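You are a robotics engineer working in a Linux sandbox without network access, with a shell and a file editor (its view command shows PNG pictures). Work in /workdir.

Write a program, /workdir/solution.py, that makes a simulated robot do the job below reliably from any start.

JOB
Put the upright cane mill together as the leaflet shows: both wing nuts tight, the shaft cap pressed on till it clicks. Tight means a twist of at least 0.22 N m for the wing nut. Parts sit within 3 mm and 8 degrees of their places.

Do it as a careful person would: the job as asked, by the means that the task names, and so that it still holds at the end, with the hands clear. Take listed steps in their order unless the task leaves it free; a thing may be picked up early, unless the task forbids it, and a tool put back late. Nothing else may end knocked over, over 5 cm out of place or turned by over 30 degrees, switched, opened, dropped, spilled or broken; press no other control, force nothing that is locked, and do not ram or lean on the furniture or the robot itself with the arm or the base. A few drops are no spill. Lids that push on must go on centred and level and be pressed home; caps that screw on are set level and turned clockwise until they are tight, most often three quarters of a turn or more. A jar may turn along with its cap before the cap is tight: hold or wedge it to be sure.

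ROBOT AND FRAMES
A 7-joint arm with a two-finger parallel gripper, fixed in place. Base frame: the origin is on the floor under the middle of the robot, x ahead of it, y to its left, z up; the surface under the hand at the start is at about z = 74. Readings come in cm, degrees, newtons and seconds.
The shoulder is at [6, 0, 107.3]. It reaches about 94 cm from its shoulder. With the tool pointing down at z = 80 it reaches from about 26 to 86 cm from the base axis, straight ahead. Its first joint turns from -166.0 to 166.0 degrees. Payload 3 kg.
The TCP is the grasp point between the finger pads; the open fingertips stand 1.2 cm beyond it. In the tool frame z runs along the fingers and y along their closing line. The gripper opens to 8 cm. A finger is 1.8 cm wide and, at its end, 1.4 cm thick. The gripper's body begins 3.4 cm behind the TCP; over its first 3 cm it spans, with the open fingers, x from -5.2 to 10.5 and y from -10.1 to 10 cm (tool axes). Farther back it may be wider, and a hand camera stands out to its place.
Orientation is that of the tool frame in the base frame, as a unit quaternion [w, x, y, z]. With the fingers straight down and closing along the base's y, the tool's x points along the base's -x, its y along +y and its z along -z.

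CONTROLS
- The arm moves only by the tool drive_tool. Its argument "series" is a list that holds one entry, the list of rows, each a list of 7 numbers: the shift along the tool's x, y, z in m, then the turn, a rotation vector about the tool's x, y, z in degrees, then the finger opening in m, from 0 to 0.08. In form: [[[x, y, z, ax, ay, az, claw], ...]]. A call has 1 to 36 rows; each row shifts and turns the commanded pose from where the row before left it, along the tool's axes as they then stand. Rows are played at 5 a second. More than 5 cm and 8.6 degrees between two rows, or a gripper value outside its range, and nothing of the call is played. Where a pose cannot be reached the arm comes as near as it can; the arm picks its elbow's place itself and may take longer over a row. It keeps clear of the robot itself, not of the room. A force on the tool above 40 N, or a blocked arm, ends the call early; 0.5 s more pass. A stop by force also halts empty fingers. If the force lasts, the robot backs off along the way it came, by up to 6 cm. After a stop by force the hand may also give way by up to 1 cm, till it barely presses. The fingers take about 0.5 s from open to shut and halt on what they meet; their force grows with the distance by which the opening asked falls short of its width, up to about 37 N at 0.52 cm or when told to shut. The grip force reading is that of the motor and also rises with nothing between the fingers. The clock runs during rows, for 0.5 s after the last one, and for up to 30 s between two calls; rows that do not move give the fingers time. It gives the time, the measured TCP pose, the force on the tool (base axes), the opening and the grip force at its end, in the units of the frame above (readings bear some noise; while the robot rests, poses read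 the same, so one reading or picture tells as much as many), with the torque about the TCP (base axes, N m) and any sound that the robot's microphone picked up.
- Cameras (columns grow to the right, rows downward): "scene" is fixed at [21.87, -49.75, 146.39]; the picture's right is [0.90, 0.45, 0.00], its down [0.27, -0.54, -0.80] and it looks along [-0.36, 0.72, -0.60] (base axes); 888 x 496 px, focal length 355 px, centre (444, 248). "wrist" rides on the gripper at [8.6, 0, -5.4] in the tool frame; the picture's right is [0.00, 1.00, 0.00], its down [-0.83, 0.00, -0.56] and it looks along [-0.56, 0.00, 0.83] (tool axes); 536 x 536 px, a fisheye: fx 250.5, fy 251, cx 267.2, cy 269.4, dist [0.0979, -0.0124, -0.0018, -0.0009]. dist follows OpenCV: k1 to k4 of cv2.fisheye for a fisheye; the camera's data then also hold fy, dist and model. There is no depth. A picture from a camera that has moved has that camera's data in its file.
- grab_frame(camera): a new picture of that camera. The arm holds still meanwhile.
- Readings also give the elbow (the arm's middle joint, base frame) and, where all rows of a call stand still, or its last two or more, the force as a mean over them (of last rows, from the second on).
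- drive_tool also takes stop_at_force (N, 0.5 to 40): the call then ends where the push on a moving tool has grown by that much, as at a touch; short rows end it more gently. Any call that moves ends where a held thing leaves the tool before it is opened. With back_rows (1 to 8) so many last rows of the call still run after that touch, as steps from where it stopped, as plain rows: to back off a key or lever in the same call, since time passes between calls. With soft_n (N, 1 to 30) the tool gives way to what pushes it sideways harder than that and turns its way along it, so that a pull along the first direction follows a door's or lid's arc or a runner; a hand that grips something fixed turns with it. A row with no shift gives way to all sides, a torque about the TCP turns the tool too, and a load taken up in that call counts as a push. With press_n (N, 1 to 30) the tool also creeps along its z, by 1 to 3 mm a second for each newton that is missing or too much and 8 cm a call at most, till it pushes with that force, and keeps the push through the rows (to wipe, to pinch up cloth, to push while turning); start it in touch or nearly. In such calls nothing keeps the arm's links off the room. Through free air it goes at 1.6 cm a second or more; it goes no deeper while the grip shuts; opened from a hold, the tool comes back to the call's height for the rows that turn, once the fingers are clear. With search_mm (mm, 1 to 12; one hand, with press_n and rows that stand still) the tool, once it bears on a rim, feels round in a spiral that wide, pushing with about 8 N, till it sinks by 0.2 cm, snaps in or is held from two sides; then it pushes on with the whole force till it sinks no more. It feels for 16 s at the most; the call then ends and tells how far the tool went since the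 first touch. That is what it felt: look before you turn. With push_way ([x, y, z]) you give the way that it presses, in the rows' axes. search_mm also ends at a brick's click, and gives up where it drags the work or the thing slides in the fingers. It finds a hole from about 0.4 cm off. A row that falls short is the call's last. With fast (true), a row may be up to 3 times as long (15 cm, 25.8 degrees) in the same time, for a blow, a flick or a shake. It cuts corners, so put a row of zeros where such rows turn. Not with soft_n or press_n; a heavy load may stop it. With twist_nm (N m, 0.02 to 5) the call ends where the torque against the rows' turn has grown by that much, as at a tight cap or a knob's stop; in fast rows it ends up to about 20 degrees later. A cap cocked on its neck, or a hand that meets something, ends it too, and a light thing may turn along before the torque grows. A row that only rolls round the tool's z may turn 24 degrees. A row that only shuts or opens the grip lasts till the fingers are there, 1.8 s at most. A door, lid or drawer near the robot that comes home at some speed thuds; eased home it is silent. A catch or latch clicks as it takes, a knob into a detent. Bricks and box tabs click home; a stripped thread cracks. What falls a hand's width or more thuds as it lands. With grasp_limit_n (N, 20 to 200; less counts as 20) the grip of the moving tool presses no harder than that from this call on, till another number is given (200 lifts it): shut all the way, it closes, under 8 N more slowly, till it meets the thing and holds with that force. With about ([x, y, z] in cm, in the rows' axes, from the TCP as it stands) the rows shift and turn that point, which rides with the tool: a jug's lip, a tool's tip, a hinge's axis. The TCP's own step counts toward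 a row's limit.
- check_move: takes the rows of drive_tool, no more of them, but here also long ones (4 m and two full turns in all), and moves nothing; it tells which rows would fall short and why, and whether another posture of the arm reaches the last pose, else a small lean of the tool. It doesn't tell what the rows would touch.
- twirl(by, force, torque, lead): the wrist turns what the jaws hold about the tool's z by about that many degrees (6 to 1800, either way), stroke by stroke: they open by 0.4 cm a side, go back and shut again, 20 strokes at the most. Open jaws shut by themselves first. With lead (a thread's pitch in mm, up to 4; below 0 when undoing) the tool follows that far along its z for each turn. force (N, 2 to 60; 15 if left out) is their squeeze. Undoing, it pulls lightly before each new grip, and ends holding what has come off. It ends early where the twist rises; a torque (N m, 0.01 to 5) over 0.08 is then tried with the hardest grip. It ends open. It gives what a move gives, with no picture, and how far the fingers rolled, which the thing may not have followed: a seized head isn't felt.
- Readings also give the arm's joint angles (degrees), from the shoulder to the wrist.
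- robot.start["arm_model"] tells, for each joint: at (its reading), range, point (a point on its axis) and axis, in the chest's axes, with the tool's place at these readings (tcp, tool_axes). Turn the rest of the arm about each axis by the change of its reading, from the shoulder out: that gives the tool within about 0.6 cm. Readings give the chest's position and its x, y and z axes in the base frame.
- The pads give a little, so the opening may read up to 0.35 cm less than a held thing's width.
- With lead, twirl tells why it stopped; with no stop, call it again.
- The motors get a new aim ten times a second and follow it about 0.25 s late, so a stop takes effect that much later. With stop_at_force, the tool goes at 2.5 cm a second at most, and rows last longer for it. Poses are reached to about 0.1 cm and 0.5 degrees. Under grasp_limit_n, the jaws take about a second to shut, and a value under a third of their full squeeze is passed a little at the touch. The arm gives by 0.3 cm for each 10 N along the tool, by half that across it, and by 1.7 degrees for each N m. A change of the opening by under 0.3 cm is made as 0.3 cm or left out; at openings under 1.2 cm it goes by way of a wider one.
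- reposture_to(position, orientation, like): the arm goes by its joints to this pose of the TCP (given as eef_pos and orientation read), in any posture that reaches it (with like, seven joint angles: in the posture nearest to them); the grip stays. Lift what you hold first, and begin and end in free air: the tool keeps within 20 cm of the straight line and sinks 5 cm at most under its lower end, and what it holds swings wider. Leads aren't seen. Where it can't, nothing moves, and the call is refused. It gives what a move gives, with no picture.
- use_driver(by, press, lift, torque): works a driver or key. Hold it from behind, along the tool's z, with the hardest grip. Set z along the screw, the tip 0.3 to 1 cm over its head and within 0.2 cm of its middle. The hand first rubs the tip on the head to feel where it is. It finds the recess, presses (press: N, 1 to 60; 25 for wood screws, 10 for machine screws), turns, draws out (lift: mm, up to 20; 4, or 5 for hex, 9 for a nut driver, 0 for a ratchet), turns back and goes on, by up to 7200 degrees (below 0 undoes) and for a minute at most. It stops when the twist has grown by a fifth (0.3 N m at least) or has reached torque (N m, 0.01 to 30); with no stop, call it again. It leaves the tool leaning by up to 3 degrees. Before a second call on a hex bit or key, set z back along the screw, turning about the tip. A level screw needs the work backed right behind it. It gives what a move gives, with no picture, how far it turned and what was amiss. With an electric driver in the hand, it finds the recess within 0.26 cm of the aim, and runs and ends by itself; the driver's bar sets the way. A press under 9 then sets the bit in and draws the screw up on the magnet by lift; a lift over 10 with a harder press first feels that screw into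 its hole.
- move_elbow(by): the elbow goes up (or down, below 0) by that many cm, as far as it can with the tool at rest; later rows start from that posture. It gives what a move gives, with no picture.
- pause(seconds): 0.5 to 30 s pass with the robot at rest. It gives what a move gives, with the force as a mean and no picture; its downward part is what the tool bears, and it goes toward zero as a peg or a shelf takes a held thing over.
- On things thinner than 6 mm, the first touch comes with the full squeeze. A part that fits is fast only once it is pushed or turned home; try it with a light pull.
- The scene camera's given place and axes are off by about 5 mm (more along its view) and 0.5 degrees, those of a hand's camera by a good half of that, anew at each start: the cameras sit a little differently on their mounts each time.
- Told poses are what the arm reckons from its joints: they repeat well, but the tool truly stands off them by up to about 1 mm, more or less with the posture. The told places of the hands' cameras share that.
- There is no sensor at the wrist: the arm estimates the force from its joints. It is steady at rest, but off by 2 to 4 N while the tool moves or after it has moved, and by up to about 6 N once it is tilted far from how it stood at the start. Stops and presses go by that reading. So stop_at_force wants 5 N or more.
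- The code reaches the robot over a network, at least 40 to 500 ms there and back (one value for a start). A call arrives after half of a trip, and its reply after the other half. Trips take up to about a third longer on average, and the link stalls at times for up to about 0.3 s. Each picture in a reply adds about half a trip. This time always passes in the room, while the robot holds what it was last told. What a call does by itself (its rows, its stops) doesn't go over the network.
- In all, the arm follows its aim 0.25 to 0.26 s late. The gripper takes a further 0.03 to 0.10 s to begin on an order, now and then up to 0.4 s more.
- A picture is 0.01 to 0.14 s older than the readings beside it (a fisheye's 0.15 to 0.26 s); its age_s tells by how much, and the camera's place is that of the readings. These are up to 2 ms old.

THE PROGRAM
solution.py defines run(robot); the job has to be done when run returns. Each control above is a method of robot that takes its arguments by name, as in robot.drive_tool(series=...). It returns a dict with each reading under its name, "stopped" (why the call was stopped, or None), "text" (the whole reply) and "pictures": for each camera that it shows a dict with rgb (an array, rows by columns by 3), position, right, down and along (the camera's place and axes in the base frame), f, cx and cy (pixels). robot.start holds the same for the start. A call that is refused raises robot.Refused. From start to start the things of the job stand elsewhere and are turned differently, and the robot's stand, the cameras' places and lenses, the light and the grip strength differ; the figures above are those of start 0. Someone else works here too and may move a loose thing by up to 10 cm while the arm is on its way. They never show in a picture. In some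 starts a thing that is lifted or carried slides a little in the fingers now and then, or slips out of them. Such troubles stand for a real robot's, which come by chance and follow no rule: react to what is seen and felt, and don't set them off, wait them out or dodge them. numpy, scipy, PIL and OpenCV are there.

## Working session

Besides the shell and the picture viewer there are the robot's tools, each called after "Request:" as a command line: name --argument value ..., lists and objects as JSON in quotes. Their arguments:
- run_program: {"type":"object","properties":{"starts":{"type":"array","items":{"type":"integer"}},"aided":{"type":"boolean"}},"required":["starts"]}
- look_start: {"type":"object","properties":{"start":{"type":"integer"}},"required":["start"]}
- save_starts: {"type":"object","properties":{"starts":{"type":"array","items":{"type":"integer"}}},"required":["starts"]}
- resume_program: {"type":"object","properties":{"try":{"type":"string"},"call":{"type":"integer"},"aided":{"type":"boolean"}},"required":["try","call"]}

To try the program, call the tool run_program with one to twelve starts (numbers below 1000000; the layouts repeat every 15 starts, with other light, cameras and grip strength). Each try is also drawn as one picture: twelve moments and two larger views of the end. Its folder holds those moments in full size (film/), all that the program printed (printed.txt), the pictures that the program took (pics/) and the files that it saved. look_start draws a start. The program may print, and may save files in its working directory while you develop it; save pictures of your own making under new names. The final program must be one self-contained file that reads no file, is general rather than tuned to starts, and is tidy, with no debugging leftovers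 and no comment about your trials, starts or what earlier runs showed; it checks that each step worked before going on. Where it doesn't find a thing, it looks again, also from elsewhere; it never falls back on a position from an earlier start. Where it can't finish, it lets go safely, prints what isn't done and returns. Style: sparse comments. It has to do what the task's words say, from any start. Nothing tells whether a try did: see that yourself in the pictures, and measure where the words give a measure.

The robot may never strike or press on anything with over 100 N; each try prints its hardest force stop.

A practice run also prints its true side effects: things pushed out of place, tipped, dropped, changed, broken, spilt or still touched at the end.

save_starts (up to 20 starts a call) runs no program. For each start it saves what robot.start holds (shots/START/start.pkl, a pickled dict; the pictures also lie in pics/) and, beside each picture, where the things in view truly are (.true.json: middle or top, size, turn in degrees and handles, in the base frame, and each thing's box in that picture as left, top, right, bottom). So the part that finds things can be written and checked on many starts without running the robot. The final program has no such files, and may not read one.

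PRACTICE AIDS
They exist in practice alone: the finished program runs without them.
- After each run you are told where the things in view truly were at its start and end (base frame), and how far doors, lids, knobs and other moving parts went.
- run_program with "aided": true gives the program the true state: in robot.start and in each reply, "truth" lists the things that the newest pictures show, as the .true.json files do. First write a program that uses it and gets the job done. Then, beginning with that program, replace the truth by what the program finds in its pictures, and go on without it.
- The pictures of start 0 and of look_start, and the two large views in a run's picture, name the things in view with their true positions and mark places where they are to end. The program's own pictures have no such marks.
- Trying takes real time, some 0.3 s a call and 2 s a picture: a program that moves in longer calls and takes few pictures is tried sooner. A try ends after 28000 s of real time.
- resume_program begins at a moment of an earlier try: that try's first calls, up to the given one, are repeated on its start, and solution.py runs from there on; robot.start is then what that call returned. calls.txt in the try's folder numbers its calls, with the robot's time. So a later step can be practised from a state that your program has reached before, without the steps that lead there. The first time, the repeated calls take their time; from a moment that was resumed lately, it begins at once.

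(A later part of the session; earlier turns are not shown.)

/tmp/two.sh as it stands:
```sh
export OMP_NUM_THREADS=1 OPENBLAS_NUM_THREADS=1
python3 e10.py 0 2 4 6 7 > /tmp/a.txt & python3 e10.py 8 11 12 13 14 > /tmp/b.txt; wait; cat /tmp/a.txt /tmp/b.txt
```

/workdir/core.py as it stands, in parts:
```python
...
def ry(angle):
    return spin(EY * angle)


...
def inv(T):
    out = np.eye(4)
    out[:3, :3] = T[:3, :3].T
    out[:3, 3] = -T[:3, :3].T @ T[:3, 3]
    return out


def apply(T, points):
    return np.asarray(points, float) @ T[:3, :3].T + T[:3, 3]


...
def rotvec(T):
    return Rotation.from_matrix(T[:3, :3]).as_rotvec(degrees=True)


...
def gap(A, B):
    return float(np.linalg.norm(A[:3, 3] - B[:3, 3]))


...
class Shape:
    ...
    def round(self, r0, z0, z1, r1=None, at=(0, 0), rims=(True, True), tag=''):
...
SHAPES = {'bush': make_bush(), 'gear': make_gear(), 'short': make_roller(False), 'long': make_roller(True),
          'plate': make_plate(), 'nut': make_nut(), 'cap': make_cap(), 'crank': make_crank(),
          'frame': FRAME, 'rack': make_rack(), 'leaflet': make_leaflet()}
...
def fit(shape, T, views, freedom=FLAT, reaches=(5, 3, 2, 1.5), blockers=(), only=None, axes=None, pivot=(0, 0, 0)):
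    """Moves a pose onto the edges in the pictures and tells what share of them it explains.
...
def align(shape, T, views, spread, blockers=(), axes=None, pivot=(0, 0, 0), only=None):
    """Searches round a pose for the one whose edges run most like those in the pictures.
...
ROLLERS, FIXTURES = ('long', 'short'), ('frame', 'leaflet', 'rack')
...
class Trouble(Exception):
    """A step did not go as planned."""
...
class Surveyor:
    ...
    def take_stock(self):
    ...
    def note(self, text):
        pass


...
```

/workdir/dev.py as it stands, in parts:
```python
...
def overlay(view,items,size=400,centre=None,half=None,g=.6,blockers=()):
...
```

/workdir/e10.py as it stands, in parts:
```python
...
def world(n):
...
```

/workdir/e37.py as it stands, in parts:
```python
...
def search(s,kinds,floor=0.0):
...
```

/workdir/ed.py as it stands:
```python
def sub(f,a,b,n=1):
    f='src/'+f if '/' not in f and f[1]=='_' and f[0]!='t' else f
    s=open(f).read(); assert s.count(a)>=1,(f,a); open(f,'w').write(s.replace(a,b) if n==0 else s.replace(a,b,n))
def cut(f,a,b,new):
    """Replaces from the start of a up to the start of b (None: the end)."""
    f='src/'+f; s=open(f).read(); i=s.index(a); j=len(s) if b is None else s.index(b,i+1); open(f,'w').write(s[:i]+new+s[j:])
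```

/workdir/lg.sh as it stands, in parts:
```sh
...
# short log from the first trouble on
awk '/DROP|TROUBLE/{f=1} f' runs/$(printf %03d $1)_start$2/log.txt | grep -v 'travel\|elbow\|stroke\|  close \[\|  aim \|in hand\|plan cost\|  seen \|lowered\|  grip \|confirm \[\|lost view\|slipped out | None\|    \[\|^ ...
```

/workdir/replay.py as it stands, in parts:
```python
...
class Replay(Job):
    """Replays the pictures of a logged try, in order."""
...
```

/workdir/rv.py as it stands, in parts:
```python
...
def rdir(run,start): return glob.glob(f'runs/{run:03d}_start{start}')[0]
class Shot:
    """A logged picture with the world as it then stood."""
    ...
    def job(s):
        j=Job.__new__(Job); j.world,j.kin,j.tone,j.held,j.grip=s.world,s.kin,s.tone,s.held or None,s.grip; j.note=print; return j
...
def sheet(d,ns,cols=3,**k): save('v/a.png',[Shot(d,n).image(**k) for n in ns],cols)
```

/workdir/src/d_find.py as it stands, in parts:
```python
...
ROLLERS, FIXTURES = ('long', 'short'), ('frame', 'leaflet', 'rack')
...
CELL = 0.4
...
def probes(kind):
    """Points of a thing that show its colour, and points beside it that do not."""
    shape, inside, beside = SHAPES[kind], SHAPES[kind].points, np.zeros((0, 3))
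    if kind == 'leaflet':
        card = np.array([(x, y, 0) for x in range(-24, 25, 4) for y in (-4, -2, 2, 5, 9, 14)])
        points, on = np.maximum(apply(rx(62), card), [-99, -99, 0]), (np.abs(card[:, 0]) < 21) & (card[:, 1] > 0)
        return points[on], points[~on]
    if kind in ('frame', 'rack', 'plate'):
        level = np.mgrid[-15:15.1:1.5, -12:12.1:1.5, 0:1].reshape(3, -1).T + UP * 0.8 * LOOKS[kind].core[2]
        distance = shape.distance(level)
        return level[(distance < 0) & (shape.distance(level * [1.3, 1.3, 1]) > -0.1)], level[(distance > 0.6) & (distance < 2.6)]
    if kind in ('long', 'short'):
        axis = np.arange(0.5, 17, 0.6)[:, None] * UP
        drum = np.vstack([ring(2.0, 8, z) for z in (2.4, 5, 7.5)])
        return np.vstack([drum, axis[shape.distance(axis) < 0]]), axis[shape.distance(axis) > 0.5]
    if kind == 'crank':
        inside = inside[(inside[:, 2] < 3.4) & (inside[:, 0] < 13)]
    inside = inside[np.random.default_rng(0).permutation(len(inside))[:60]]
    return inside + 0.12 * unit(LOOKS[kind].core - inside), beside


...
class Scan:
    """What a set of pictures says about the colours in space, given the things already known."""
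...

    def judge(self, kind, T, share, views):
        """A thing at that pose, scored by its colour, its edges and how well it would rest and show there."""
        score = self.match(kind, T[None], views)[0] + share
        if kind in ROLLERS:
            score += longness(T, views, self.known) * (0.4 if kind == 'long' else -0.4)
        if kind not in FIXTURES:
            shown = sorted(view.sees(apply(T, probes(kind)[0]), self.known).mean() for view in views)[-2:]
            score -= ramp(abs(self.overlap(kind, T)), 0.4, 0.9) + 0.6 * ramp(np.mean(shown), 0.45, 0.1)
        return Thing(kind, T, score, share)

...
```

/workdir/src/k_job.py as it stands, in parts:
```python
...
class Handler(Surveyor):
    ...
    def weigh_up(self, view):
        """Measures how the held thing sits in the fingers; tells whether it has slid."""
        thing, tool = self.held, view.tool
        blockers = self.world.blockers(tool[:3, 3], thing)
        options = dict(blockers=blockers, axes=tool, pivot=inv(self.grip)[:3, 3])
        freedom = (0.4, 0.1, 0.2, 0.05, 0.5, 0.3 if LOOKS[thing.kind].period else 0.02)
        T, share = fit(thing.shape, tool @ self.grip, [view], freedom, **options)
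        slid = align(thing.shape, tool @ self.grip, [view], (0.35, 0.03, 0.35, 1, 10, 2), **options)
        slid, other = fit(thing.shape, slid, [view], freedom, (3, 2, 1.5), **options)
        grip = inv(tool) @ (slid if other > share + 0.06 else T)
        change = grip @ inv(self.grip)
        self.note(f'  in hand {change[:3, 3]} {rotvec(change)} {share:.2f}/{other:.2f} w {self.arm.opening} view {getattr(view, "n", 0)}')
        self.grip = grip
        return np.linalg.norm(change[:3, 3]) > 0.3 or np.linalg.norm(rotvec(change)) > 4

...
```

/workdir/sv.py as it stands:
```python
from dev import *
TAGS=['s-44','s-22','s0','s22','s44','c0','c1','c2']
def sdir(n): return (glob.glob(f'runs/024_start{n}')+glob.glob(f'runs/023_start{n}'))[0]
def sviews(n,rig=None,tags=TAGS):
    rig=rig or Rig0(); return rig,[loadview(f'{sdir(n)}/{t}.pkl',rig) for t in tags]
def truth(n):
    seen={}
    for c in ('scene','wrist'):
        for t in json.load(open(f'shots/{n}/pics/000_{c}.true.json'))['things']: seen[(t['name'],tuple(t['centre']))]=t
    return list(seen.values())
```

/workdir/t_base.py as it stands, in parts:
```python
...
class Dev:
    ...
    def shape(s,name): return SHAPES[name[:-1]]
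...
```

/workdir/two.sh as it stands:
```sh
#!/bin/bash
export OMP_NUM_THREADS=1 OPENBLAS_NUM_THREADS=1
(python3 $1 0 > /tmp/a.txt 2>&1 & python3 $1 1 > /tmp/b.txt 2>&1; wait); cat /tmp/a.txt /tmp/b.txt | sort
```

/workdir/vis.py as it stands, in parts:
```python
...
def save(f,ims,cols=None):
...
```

View /workdir/v/a.png

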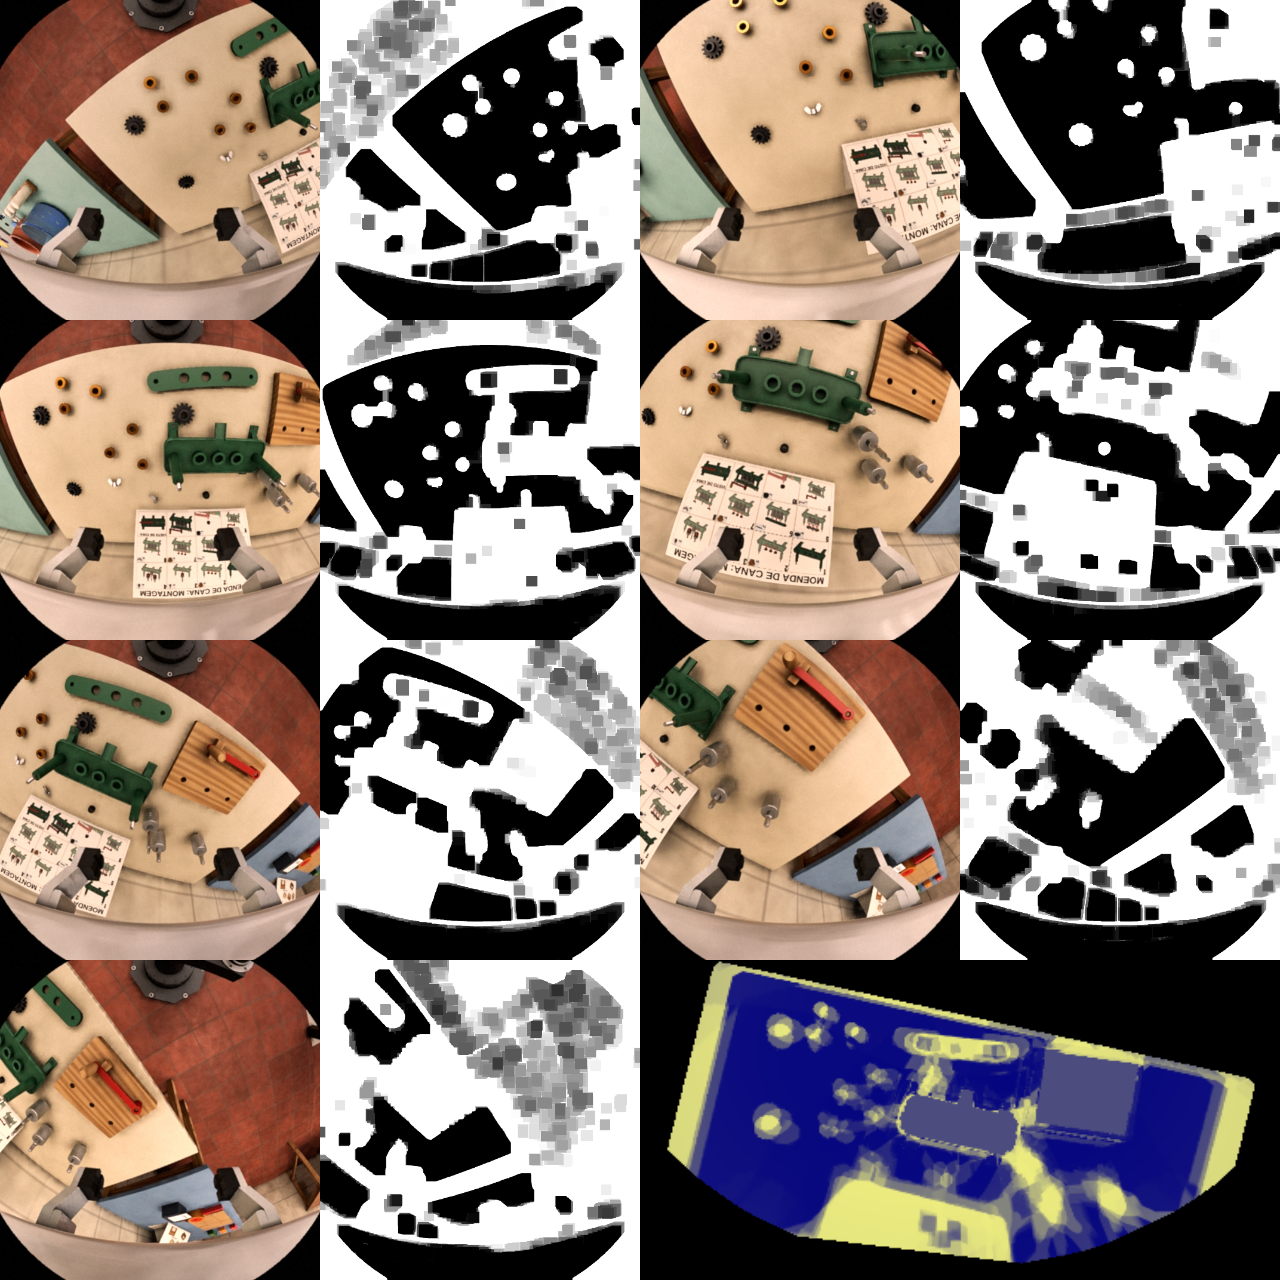

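```bash
cd /workdir && rm -f v/a.png && python3 -c "
from rv import *
d=rdir(34,97)
sheet(d,[58,59,65,66,68,69],3,size=426,g=.8)
"; awk '$2>655 && $2<690' runs/034_start97/calls.txt | head -20; tail -5 runs/034_start97/printed.txt; grep -h -B3 -A3 "mount short" runs/03[1-4]*/log.txt | grep -c .; for f in runs/03[0-4]*/log.txt; do awk -v f=$f '/mount /{k=$3} /plan cost/{p=$6} /lowered/&&k=="short"{print f,p,$0} /fetch|drag|tighten/{k=""}' $f; done | sed 's/runs.//; s/.log.txt//; s/stopped in row.*/S/' | awk '{z=$0; sub(/\].*/,"",z); n=split(z,a," "); if (a[n]>0.25) print}' | cut -c1-120
```

```text
239 656.5 s drive_tool
240 656.7 s grab_frame
241 657.9 s drive_tool
242 661.7 s drive_tool
243 662.8 s drive_tool
244 663.0 s grab_frame
245 680.4 s drive_tool
246 681.7 s drive_tool
247 682.8 s drive_tool
248 684.9 s drive_tool
249 685.0 s grab_frame
250 687.0 s drive_tool
Trouble('a short is nowhere in sight') | seated 5 troubles 3 pics 98 cpu 808 MB 354
607
030_start45 0>0  274   lowered [-0.03 -0.02  0.46] F [ 0.7  1.2 -1.1] S
030_start45 0>0  293   lowered [ 0.08 -0.06  0.31] F [ 0.1  0.3 -0.4] S
030_start45 0>0  307   lowered [-0.01 -0.04  0.35] F [ 0.   0.9 -1.2] S
030_start45 0>0  326   lowered [0.09 0.08 0.27] F [ 0.5 -1.4 12.1] 
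030_start45 0>0  341   lowered [-0.07  0.05  0.32] F [ 0.2 -1.3  6.8] 
030_start45 0>0  373   lowered [-0.03  0.03  0.31] F [-0.2  1.6 -0.8] S
030_start45 0>0  392   lowered [0.1  0.07 0.26] F [-1.5 -1.4 11. ] 
030_start45 0>0  407   lowered [-0.01  0.04  0.37] F [ 0.4  2.6 -0.4] S
030_start45 30>30  504   lowered [-0.04  0.04  0.36] F [-0.9  2.4 -2. ] S
030_start55 0>0  263   lowered [-0.1   0.02  1.93] F [ 1.  -1.4 -1.9] S
030_start59 20>20  374   lowered [-0.   -0.01  0.52] F [ 0.8 -1.6 -5. ] S
030_start59 20>20  393   lowered [-0.01  0.02  0.33] F [-0.7 -0.4 -2. ] S
031_start74 0>0  554   lowered [-0.08  0.04  0.38] F [ 0.5  3.3 -1.3] S
032_start85 37>54  365   lowered [0.03 0.04 2.07] F [-0.1  1.1 -0.2] S
032_start87 0>0  394   lowered [0.01 0.03 0.27] F [ 0.4 -2.3  3.6] 
034_start100 37>54  471   lowered [-0.01 -0.01  2.32] F [ 0.4 -0.1 -5. ] S
034_start100 37>54  480   lowered [0.02 0.01 0.45] F [-1.1 -0.2 -4.2] S
034_start100 37>54  499   lowered [ 0.14 -0.01  0.39] F [-0.9  2.3 -3.3] S
034_start97 0>0  540   lowered [-0.01  0.    0.56] F [-1.9 -0.1 -1.1] S
034_start97 0>0  559   lowered [-0.02 -0.11  0.38] F [-2.1  1.4 -1.2] S
034_start97 31>60  663   lowered [0.01 0.03 0.62] F [-0.3  2.8 -4.3] S
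034_start97 31>60  682   lowered [ 0.01 -0.05  0.5 ] F [-0.8  2.7 -2.7] S
034_start99 30>30  309   lowered [ 0.03 -0.04  2.05] F [-1.5  1.7 -3. ] S
```

View /workdir/v/a.png

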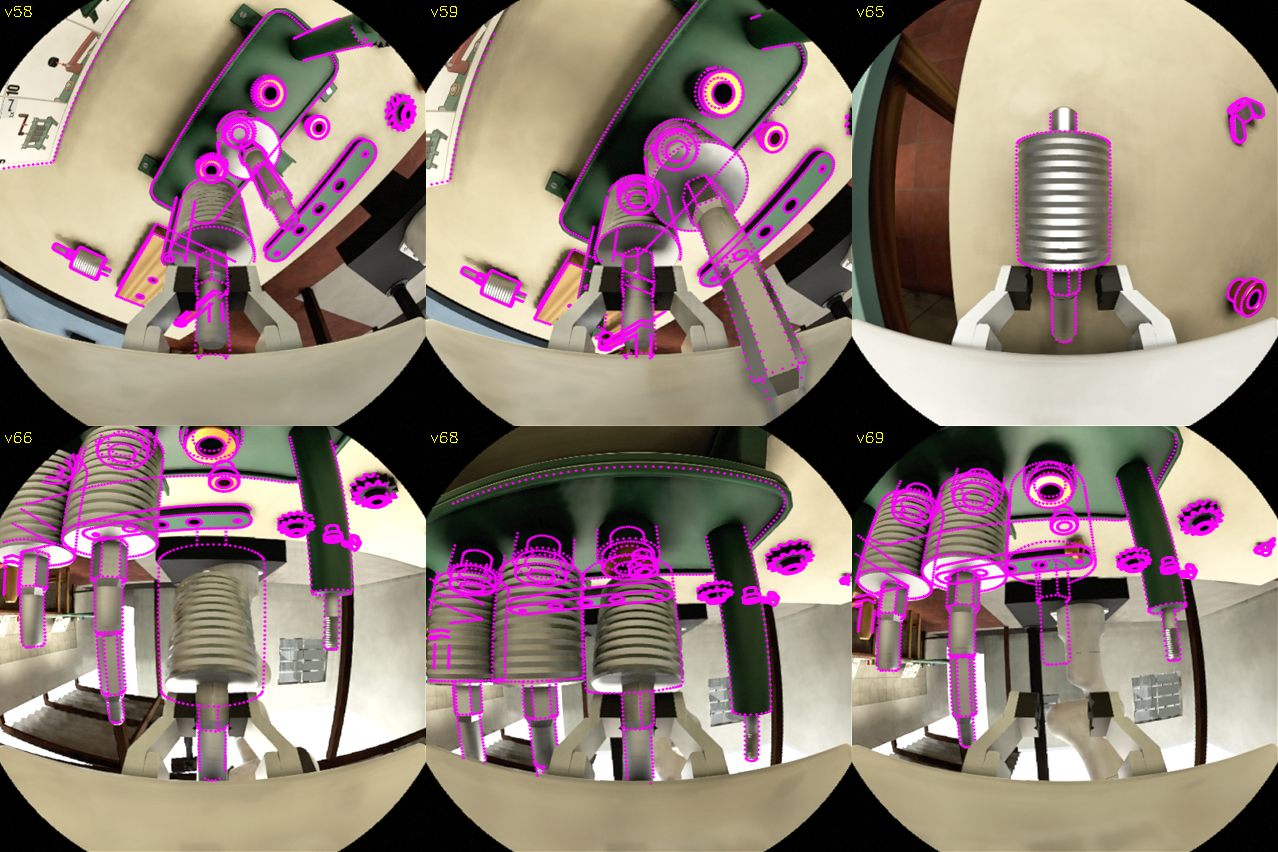

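```bash
cd /workdir && for f in runs/03[0-4]*/log.txt; do awk -v f=$f '/ (mount|fetch) /{k=$3} /plan cost/{p=$6} /in hand/{print k,f,p,$0}' $f; done > /tmp/ih.txt; python3 - <<'E'
import re,collections,numpy as np
D=collections.defaultdict(list)
for l in open('/tmp/ih.txt'):
    k,f,p=l.split()[:3]; a,b=map(float,re.search(r'(\d\.\d\d)/(\d\.\d\d)',l).groups()); v=l.split()[-1]
    ch=[float(x) for x in re.findall(r'-?\d+\.\d*',l[l.index('in hand'):l.rindex(']')])]
    D[k].append((max(a,b),a,b,f[5:-8].replace('_start',':'),v,p,ch))
for k,v in D.items():
    s=np.array([x[0] for x in v]); print(k,len(v),np.percentile(s,[1,5,25,50,75]).round(2),[(x[1],x[2],x[3],x[4],x[5]) for x in sorted(v)[:5]])
print('slides')
for k,v in D.items():
    for x in v:
        c=np.array(x[6])
        if np.linalg.norm(c[:3])>0.3 or np.linalg.norm(c[3:])>4: print(k,x[1:6],c.round(1).tolist())
E
rm -f v/a.png; python3 -c "
from rv import *
d=rdir(34,97)
ims=[]
for n in (66,67,68):
    s=Shot(d,n); ims.append(overlay(s.view,[],426,centre=(267,300),half=170,g=.8))
for n in (66,67,68):
    s=Shot(d,n); ims.append(overlay(s.view,[(s.held.shape,s.held.pose)],426,centre=(267,300),half=170,g=.8))
save('v/a.png',ims,3)
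"
```

```text
bush 211 [0.37 0.4  0.46 0.52 0.6 ] [(0.32, 0.31, '034:102', '14', '10>10'), (0.36, 0.36, '033:91', '15', '10>10'), (0.37, 0.37, '034:102', '27', '10>10'), (0.38, 0.39, '031:74', '33', '10>10'), (0.39, 0.36, '030:58', '19', '10>10')]
long 42 [0.41 0.43 0.53 0.56 0.57] [(0.4, 0.39, '030:58', '33', '13>72'), (0.42, 0.42, '031:64', '42', '0>0'), (0.4, 0.43, '030:55', '36', '0>0'), (0.45, 0.46, '030:58', '37', '0>0'), (0.46, 0.46, '033:95', '38', '0>0')]
short 115 [0.3  0.39 0.51 0.58 0.63] [(0.27, 0.28, '034:97', '67', '31>60'), (0.22, 0.29, '032:85', '38', '37>54'), (0.28, 0.34, '030:55', '50', '37>54'), (0.24, 0.36, '034:97', '66', '31>60'), (0.23, 0.38, '034:100', '44', '37>54')]
gear 99 [0.28 0.32 0.37 0.45 0.57] [(0.09, 0.11, '030:47', '42', '0>0'), (0.28, 0.28, '034:102', '56', '0>0'), (0.29, 0.28, '031:64', '58', '0>0'), (0.29, 0.29, '034:108', '62', '0>0'), (0.31, 0.31, '034:102', '63', '20>20')]
nut 49 [0.39 0.42 0.49 0.53 0.55] [(0.38, 0.38, '031:64', '93', '30>87'), (0.33, 0.41, '030:47', '51', '0>0'), (0.42, 0.39, '031:64', '83', '38>59'), (0.4, 0.43, '034:102', '85', '38>59'), (0.17, 0.45, '031:70', '138', '45>52')]
plate 28 [0.59 0.6  0.66 0.69 0.72] [(0.58, 0.58, '034:98', '67', '20>20'), (0.6, 0.6, '034:108', '71', '30>30'), (0.6, 0.61, '032:84', '80', '20>20'), (0.61, 0.63, '033:88', '67', '10>10'), (0.61, 0.63, '034:102', '67', '20>20')]
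crank 34 [0.47 0.49 0.53 0.56 0.59] [(0.46, 0.46, '033:95', '111', '20>20'), (0.39, 0.49, '031:64', '98', '20>20'), (0.49, 0.49, '031:64', '99', '20>20'), (0.5, 0.5, '033:88', '103', '20>20'), (0.4, 0.52, '034:101', '83', '20>20')]
cap 24 [0.31 0.36 0.38 0.42 0.48] [(0.25, 0.3, '033:88', '107', '40>40'), (0.36, 0.35, '034:98', '111', '0>0'), (0.37, 0.26, '034:108', '123', '10>10'), (0.37, 0.38, '031:60', '105', '0>0'), (0.37, 0.38, '031:64', '103', '20>20')]
slides
bush (0.55, 0.63, '031:60', '77', '40>40') [-0.0, -0.0, 0.2, -0.5, -6.4, -0.2]
bush (0.51, 0.61, '031:62', '79', '40>40') [0.0, -0.0, 0.3, 0.3, -9.9, -0.1]
bush (0.58, 0.7, '031:67', '83', '40>40') [0.1, -0.0, 0.3, 0.1, -12.0, -0.0]
bush (0.38, 0.46, '031:74', '37', '10>10') [-0.1, -0.0, 0.3, 0.9, -2.6, 0.6]
bush (0.56, 0.7, '031:74', '147', '40>40') [0.1, -0.0, 0.3, 0.7, -11.5, -0.1]
bush (0.51, 0.58, '032:84', '84', '40>40') [0.0, 0.0, 0.2, 0.2, -6.6, 1.0]
bush (0.5, 0.58, '033:88', '71', '40>40') [-0.0, 0.0, 0.2, 0.4, -9.5, -0.8]
bush (0.56, 0.62, '033:89', '76', '40>40') [-0.0, 0.0, 0.2, -0.1, -5.9, 0.4]
bush (0.57, 0.66, '033:90', '81', '40>40') [0.1, 0.0, 0.1, 0.1, -6.7, 0.3]
bush (0.43, 0.6, '033:94', '92', '0>0') [-0.1, -0.0, 0.5, 0.4, -1.4, 0.3]
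bush (0.52, 0.59, '034:102', '71', '40>40') [0.0, 0.0, 0.2, 0.3, -7.2, 0.6]
bush (0.52, 0.59, '034:108', '75', '40>40') [-0.0, 0.0, 0.2, -0.2, -7.4, 0.2]
bush (0.59, 0.65, '034:96', '67', '40>40') [-0.0, -0.0, 0.2, 0.0, -8.5, 0.2]
bush (0.56, 0.66, '034:99', '63', '40>40') [-0.0, -0.0, 0.2, -0.5, -8.6, 0.7]
long (0.45, 0.54, '030:52', '38', '20>20') [-0.3, -0.0, -0.1, -0.2, 1.5, -0.1]
short (0.26, 0.45, '030:52', '50', '30>60') [0.0, -0.0, 0.4, -0.9, -20.7, -0.6]
short (0.28, 0.34, '030:55', '50', '37>54') [0.3, 0.0, 0.4, 0.2, -26.1, -0.3]
short (0.54, 0.63, '031:62', '51', '0>0') [0.2, -0.0, -0.2, -0.2, 0.7, 0.8]
short (0.2, 0.48, '031:67', '58', '32>60') [0.1, -0.0, 0.1, -0.1, -16.4, 0.2]
short (0.49, 0.63, '031:70', '41', '0>0') [0.1, -0.0, 0.6, 0.2, -0.5, 0.8]
short (0.18, 0.51, '031:70', '46', '6>6') [-0.2, 0.0, 0.5, 0.8, 3.9, -0.2]
short (0.27, 0.52, '032:82', '60', '31>60') [0.1, -0.0, 0.0, -0.1, -14.0, 0.0]
short (0.22, 0.29, '032:85', '38', '37>54') [0.1, -0.0, -0.7, -0.8, 9.5, 1.8]
short (0.48, 0.56, '033:89', '45', '20>20') [-0.1, -0.0, 0.5, 0.1, 1.7, 0.1]
short (0.27, 0.42, '033:95', '46', '10>10') [0.2, 0.0, 1.0, -0.5, -0.2, -0.2]
short (0.45, 0.61, '033:95', '47', '10>10') [-0.3, -0.0, 0.7, 0.2, -0.4, 0.1]
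short (0.23, 0.38, '034:100', '44', '37>54') [-0.4, 0.0, 0.1, 0.4, -9.1, 0.5]
short (0.26, 0.41, '034:100', '45', '37>54') [0.2, -0.0, -0.1, 0.6, -9.4, 0.2]
short (0.24, 0.36, '034:97', '66', '31>60') [-0.2, -0.0, 0.2, 1.7, -12.6, -3.0]
short (0.32, 0.58, '034:98', '43', '0>0') [0.2, -0.0, 1.1, 0.6, -0.0, 1.0]
gear (0.2, 0.49, '032:82', '105', '10>10') [0.0, 0.0, 0.2, 0.3, -0.3, 6.7]
gear (0.09, 0.32, '032:82', '153', '0>0') [0.0, -0.0, 0.6, -0.4, -0.0, -0.5]
gear (0.15, 0.46, '033:93', '108', '0>0') [-0.1, 0.0, 0.5, -0.2, 1.3, 0.2]
gear (0.53, 0.61, '034:108', '57', '40>40') [-0.2, -0.0, 0.3, -0.2, -1.5, -0.0]
gear (0.1, 0.35, '034:108', '66', '0>0') [-0.1, -0.0, 0.7, -0.0, 0.7, -0.0]
nut (0.33, 0.41, '030:47', '51', '0>0') [-0.4, -0.0, 0.0, 0.1, 9.3, -1.3]
nut (0.4, 0.52, '031:62', '98', '30>87') [0.2, -0.0, -0.4, -0.2, 1.4, 1.6]
nut (0.34, 0.47, '031:70', '137', '45>52') [-0.4, 0.0, 0.2, -0.1, 17.1, 0.5]
nut (0.17, 0.45, '031:70', '138', '45>52') [0.2, 0.0, 0.4, -0.6, 1.8, 4.0]
nut (0.15, 0.46, '033:89', '115', '38>79') [0.5, -0.0, 0.3, 0.3, -6.0, -1.4]
nut (0.5, 0.52, '033:89', '121', '30>87') [-0.0, 0.0, -0.0, -0.1, 4.2, 1.7]
nut (0.47, 0.53, '034:100', '90', '30>87') [0.3, -0.0, -0.3, 0.7, 2.6, -0.4]
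crank (0.46, 0.54, '031:60', '100', '20>20') [0.0, 0.0, 0.5, -0.2, 1.1, -0.1]
crank (0.39, 0.49, '031:64', '98', '20>20') [-0.2, -0.0, 0.5, 0.2, 0.5, 0.1]
crank (0.48, 0.6, '031:67', '107', '20>20') [-0.1, 0.0, 0.6, -0.2, 1.4, -0.0]
crank (0.4, 0.58, '032:83', '129', '20>20') [-0.0, 0.0, 0.4, -0.3, 0.9, -0.2]
crank (0.48, 0.6, '033:90', '118', '10>10') [-0.1, -0.0, 0.4, 0.2, 4.5, 0.4]
crank (0.49, 0.57, '033:91', '111', '20>20') [-0.1, 0.0, 0.6, 0.2, 1.3, 0.0]
crank (0.46, 0.55, '033:92', '95', '20>20') [-0.1, -0.0, 0.6, 0.0, 0.4, 0.0]
crank (0.48, 0.56, '033:94', '121', '20>20') [-0.2, -0.0, 0.5, -0.0, 0.4, 0.2]
crank (0.49, 0.59, '034:100', '96', '20>20') [-0.1, 0.0, 0.4, 0.0, 1.1, 0.1]
crank (0.4, 0.52, '034:101', '83', '20>20') [-0.1, 0.0, 0.9, -0.3, 2.1, 0.2]
crank (0.43, 0.54, '034:102', '101', '20>20') [-0.1, -0.0, 0.4, -0.2, 0.7, 0.0]
crank (0.49, 0.57, '034:108', '118', '20>20') [-0.1, -0.0, 0.6, -0.3, 1.1, 0.2]
crank (0.44, 0.54, '034:98', '106', '20>20') [-0.0, -0.0, 0.3, -0.2, 0.7, -0.1]
crank (0.54, 0.65, '034:99', '92', '10>10') [-0.0, -0.0, 0.3, 0.1, 3.5, 0.0]
cap (0.37, 0.38, '031:64', '103', '20>20') [-0.2, -0.0, -0.0, -0.0, 4.5, 0.0]
cap (0.33, 0.44, '031:67', '112', '30>30') [0.1, 0.0, -0.1, 0.1, -13.1, 0.8]
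cap (0.29, 0.51, '031:70', '152', '20>20') [0.3, -0.0, -0.3, -1.4, -2.5, -1.6]
cap (0.45, 0.54, '033:92', '100', '10>10') [-0.2, 0.0, -0.0, 0.2, 8.2, 0.9]
cap (0.4, 0.36, '033:94', '126', '20>20') [-0.1, -0.0, 0.0, 0.0, 4.4, 0.0]
cap (0.44, 0.53, '034:100', '101', '20>20') [0.3, -0.0, -0.2, -0.2, -2.4, 0.9]
```

View /workdir/v/a.png

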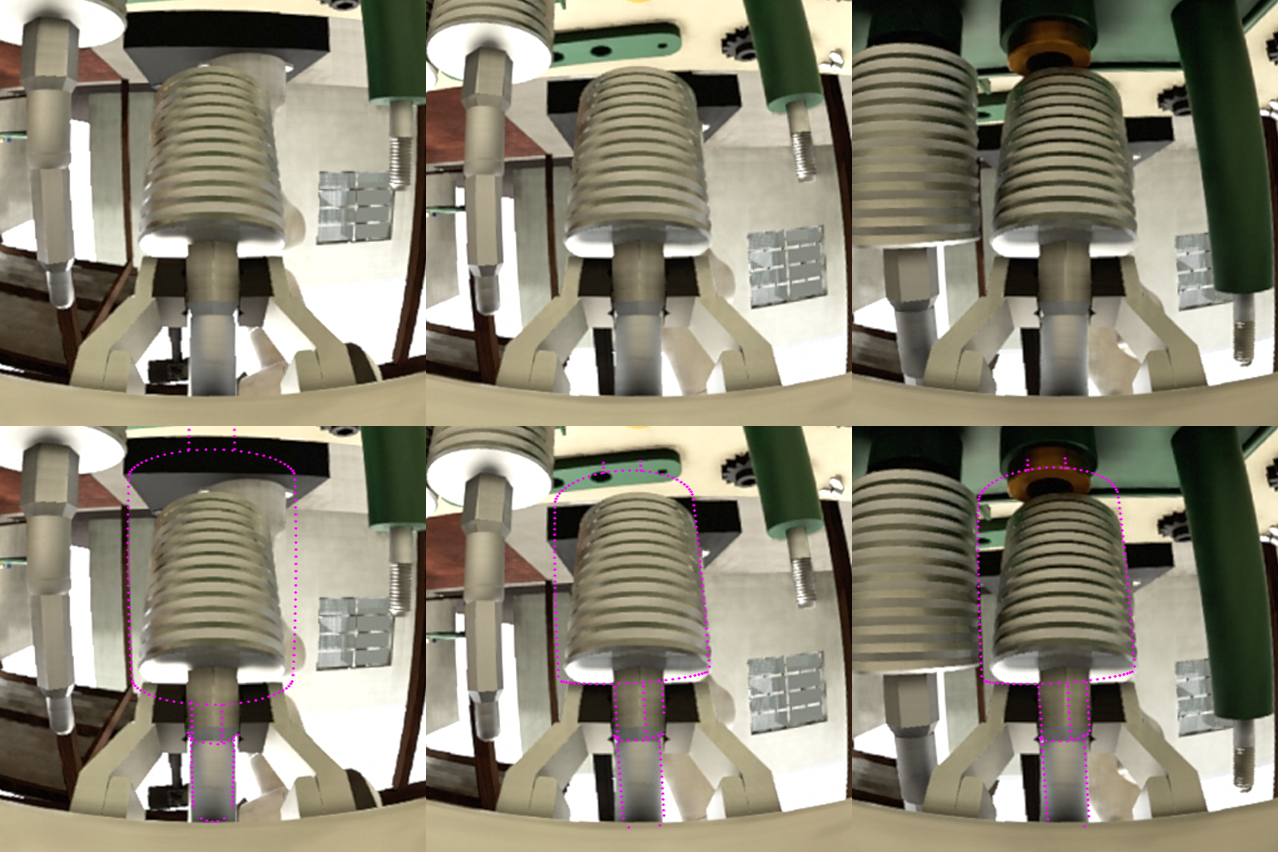

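```bash
cd /workdir && python3 - <<'E'
from ed import *
sub('k_job.py','''        slid = align(thing.shape, tool @ self.grip, [view], (0.35, 0.03, 0.35, 1, 10, 2), **options)
        slid, other = fit(thing.shape, slid, [view], freedom, (3, 2, 1.5), **options)
        grip = inv(tool) @ (slid if other > share + 0.06 else T)
        change = grip @ inv(self.grip)
        self.note(f'  in hand {change[:3, 3]} {rotvec(change)} {share:.2f}/{other:.2f} w {self.arm.opening} view {getattr(view, "n", 0)}')
        self.grip = grip
''','''        first = share  # dev
        for swing in (0, -12, 12, -24, 24, -36) if thing.kind in ROLLERS + ('nut',) else (0,):
            if not swing or share < 0.48:
                slid = align(thing.shape, tool @ ry(swing) @ self.grip, [view], (0.35, 0.03, 0.35, 1, 10, 2), **options)
                slid, other = fit(thing.shape, slid, [view], freedom, (3, 2, 1.5), **options)
                if other > share + 0.06:
                    T, share = slid, other
        change, self.grip = inv(tool) @ T @ inv(self.grip), inv(tool) @ T
        self.note(f'  in hand {change[:3, 3]} {rotvec(change)} {first:.2f}/{share:.2f} w {self.arm.opening} view {getattr(view, "n", 0)}')
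''')
E
cat mk.sh; ./mk.sh; cat > e38.py <<'E'
from rv import *
import re,sys,time
cv2.setNumThreads(1)
np.set_printoptions(precision=1,suppress=True,linewidth=200)
for l in open('/tmp/ih.txt'):
    k,f,p=l.split()[:3]; a,b=map(float,re.search(r'(\d\.\d\d)/(\d\.\d\d)',l).groups()); v=int(l.split()[-1])
    if k not in ('short','long','nut') or max(a,b)>0.485: continue
    ch=np.array([float(x) for x in re.findall(r'-?\d+\.\d*',l[l.index('in hand'):l.rindex(']')])])
    s=Shot(f[:-8],v); j=s.job(); j.arm=s.rig; s.rig.opening=0; out=[]; j.note=out.append; g=j.grip
    j.weigh_up(s.view); c=j.grip@inv(g); new=np.r_[c[:3,3],rotvec(c)]
    if np.abs((new-ch)/[.1,.1,.1,2,2,2]).max()>1 or max(a,b)<0.39: print(k,f[5:-8],v,p,a,b,ch,'->',out[0][10:-12])
E
time python3 e38.py
```

```text
#!/bin/bash
cd /workdir; cat src/[a-y]_*.py > core.py; cat core.py t_dev.py "$@" > solution.py; python3 -c "import ast;ast.parse(open('solution.py').read())"
short 030_start45 56 30>30 0.42 0.44 [ 0.   0.  -0.  -0.  -0.8 -0.1] -> [ 0.   0.  -0.3] [-0.3 -0.6 -0.8] 0.42/0.50
long 030_start55 36 0>0 0.4 0.43 [-0.  -0.  -0.1  0.   0.6  0.5] -> [ 0.2 -0.  -0.3] [ 0.1 -0.1 -0.5] 0.40/0.46
short 030_start55 50 37>54 0.28 0.34 [  0.3   0.    0.3   0.2 -26.1  -0.3] -> [0.3 0.  0.3] [  0.2 -26.1  -0.3] 0.28/0.34
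short 030_start55 51 37>54 0.38 0.38 [ 0.  -0.  -0.1  0.  -1.2  0.2] -> [ 0.  -0.  -0.1] [ 0.  -1.2  0.2] 0.38/0.38
long 030_start58 37 0>0 0.45 0.46 [-0.1  0.  -0.   0.3 -0.3  0.4] -> [-0.2  0.  -0.1] [ 0.2  1.3 -0.6] 0.45/0.53
nut 031_start64 93 30>87 0.38 0.38 [-0.1 -0.  -0.   0.1  0.1 -0.7] -> [-0.1 -0.  -0. ] [ 0.   0.1 -0.7] 0.38/0.38
long 032_start84 55 0>0 0.43 0.47 [-0.  -0.  -0.1 -0.   0.6  0.3] -> [ 0.2 -0.  -0.4] [ 0.1 -0.3  0.8] 0.43/0.49
short 032_start85 38 37>54 0.22 0.29 [ 0.1 -0.  -0.7 -0.8  9.5  1.8] -> [0.2 0.  0.2] [  0.2 -44.   -0.2] 0.22/0.49
short 032_start85 45 37>54 0.46 0.46 [-0.   0.   0.  -0.  -0.2  0.6] -> [0. 0. 0.] [-0.  -2.5 -0.1] 0.46/0.54
short 033_start88 49 30>30 0.4 0.45 [ 0.   0.  -0.1 -0.  -0.8  0.2] -> [-0.2 -0.  -0.1] [ 0.7 -1.3  0.3] 0.40/0.46
short 034_start100 44 37>54 0.23 0.38 [-0.4  0.   0.1  0.4 -9.1  0.5] -> [-0.4  0.   0.1] [ 0.4 -9.1  0.5] 0.23/0.38
short 034_start100 46 37>54 0.39 0.4 [ 0.   0.  -0.1 -0.  -0.2 -0. ] -> [0.3 0.  0.2] [ 0.1 -2.6 -0.1] 0.39/0.45
short 034_start97 66 31>60 0.24 0.36 [ -0.2  -0.    0.2   1.7 -12.6  -3. ] -> [ 0.2 -0.   0.1] [ -0.9 -33.4  -1.1] 0.24/0.44
short 034_start97 67 31>60 0.27 0.28 [ 0.1 -0.1 -0.1  0.   0.3  0. ] -> [ 0.5  0.  -0. ] [ -2.  -21.1   3.1] 0.27/0.50
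real	0m12.778s
user	0m12.577s
sys	0m0.384s
```

```bash
cd /workdir && python3 - <<'E'
from ed import *
sub('d_find.py','''        if kind not in FIXTURES:
            shown =''','''        if kind == 'leaflet':
            score -= self.overhang(apply(T, SHAPES[kind].corners))
        if kind not in FIXTURES:
            shown =''')
sub('d_find.py','''    def judge(self''','''    def overhang(self, points):
        """The share of the points that lie beside the table; its far side is not known."""
        steps = np.array([self.cells[1, 0], self.cells[0, 1]]) - self.cells[0, 0]
        index = steps @ (points - self.cells[0, 0]).T / CELL ** 2
        return 1 - ndimage.map_coordinates(1.0 * np.maximum.accumulate(self.allowed), index, order=0, mode='nearest').mean()

    def judge(self''')
sub('k_job.py','''        return np.linalg.norm(change[:3, 3]) > 0.3 or''','''        if thing.kind in ROLLERS and share < 0.3:
            raise Trouble('the pictures do not show how the roller is held')
        return np.linalg.norm(change[:3, 3]) > 0.3 or''')
E
./mk.sh; cat > e39.py <<'E'
# leaflet margins over all logged surveys
from replay import *
import sys
cv2.setNumThreads(1)
class Stop(Exception): pass
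orig=Scan.search; log=[]
oe=Scan.explain
def explain(s,kind,spot):
    b=oe(s,kind,spot)
    if kind=='leaflet': log.append((b,s.overhang(apply(b.pose,b.shape.corners))))
    return b
Scan.explain=explain
def search(s,kinds,floor=0.0):
    r=orig(s,kinds,floor)
    if kinds==['leaflet']: raise Stop(r)
    return r
Scan.search=search
ds=sorted(d[:-10] for d in glob.glob('runs/03[1-9]*/world.pkl'))[int(sys.argv[1])::2]
for d in ds:
    j=Replay(d); log.clear()
    try: j.take_stock()
    except Stop as e: b=e.args[0][0]
    ref=[t for t in truth(int(d.split('start')[1])%15) if 'leaflet' in t['name']]
    rest=[x.score for x,o in log if gap(x.pose,b.pose)>5]
    print(d[5:].replace('_start',':'),'%.2f oh %.2f next %.2f'%(b.score,[o for x,o in log if x is b][0],max(rest,default=0)), ref and np.linalg.norm(apply(b.pose,[0,7,0])[:2]-ref[0]['centre'][:2]).round(1),flush=True)
E
time ./two.sh e39.py | paste - - 
```

```text
031:60 1.36 oh 0.00 next 0.00 []	031:62 1.20 oh 0.00 next 0.56 []
031:64 1.23 oh 0.00 next 0.41 []	031:67 1.46 oh 0.00 next 0.00 []
031:68 1.28 oh 0.00 next 0.83 []	031:70 1.37 oh 0.00 next 0.00 []
031:73 1.25 oh 0.00 next 0.53 []	031:74 1.38 oh 0.00 next 0.00 []
032:80 1.35 oh 0.00 next 0.59 []	032:81 1.25 oh 0.00 next 0.70 []
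032:82 1.47 oh 0.00 next 0.00 []	032:83 1.22 oh 0.00 next 0.83 []
032:84 1.17 oh 0.00 next 0.34 []	032:85 1.35 oh 0.00 next 0.00 []
032:86 1.43 oh 0.00 next 0.00 []	032:87 1.36 oh 0.00 next 0.00 []
033:88 1.23 oh 0.00 next 0.51 []	033:89 1.38 oh 0.00 next 0.00 []
033:90 1.31 oh 0.00 next 0.64 []	033:91 1.34 oh 0.00 next 0.65 []
033:92 1.15 oh 0.00 next 0.56 []	033:93 1.35 oh 0.00 next 0.00 []
033:94 1.38 oh 0.00 next 0.00 []	033:95 1.35 oh 0.00 next 0.00 []
034:100 1.38 oh 0.00 next 0.00 []	034:101 1.32 oh 0.00 next 0.66 []
034:102 1.24 oh 0.00 next 0.65 []	034:108 1.35 oh 0.00 next 0.52 []
034:96 1.23 oh 0.00 next 0.67 []	034:97 1.48 oh 0.00 next 0.00 []
034:98 1.27 oh 0.00 next 0.77 []	034:99 1.23 oh 0.00 next 0.64 []
real	1m23.065s
user	2m38.088s
sys	0m0.773s
```

```bash
cd /workdir && grep -l "passed its limit" runs/03[0-4]*/log.txt; grep -B5 -A4 "passed its limit" runs/034_start98/log.txt | cut -c1-210; grep -B4 -A2 "passed its limit" runs/032_start83/log.txt | cut -c1-210
```

```text
runs/031_start68/log.txt
runs/031_start73/log.txt
runs/032_start82/log.txt
runs/032_start83/log.txt
runs/032_start87/log.txt
runs/034_start96/log.txt
runs/034_start98/log.txt
 469 mount plate from [48.6  8.8 74.7]
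 483     travel [-10.   8.  16. 149.  40.  28.  59.] for [  7.   8.   0. 148.  44.  29.  56.] off 0.11 0.4 
 483   seen plate moved [0.01 0.06 0.  ] turn [0.   0.   0.04] share 0.69 colour 0.93
 483   plan cost 3.8 tilt 20>20 [ -2.  24.  11. 143.  56.  19.  42.]
 488   close [0.01 0.02 0.  ] [0. 0. 0.] 0.63 view 59
 495    ! stopped in row 1: the force on the tool passed its limit at 40 N (the readings are from after the stop); the commanded pose is now the measured one [] [48.45  6.83 75.7 ] [-11.3   9.3   6.5] 4.54
 495   grip 4.54 for 4.64 off [-0.08  0.19  0.08]
 495    ! stopped in row 1: the force on the tool passed its limit at 40 N (the readings are from after the stop); the commanded pose is now the measured one [] [48.46  6.74 75.65] [ 2.4 -0.1 -2.4] 4.6
 497    ! stopped in row 3: the held thing left the tool; the commanded pose is now the measured one [] [48.48  6.79 77.91] [ 3.7 -0.1  1.9] 0.0
 497 TROUBLE the plate slipped out | stopped in row 3: the held thing left the tool; the commanded pose is now the measured one
 497   lost view 60
 497 looking for the plate near [48.5  6.8 77.9]
 593     travel [  6.   8.   0. 148.  44.  29.  56.] for [  7.   8.   0. 148.  44.  29.  56.] off 0.07 0.2 
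 593   seen plate moved [-0.03 -0.04  0.  ] turn [0.   0.   0.03] share 0.65 colour 0.90
 593   plan cost 3.7 tilt 20>20 [ -2.  24.  10. 143.  56.  19.  42.]
 599   close [ 0.03 -0.    0.  ] [ 0.    0.   -0.02] 0.53 view 73
 607    ! stopped in row 1: the force on the tool passed its limit at 40 N (the readings are from after the stop); the commanded pose is now the measured one [] [48.29  6.8  76.16] [-6.4  5.  -0.6] 4.58
 607   grip 4.58 for 4.64 off [-0.29  0.4   0.51]
 619     travel [ 13.  12.   8. 115. -21.  64. -58.] for [ 21.  11.  -0. 115. -19.  64. -59.] off 0.06 0.2 
```

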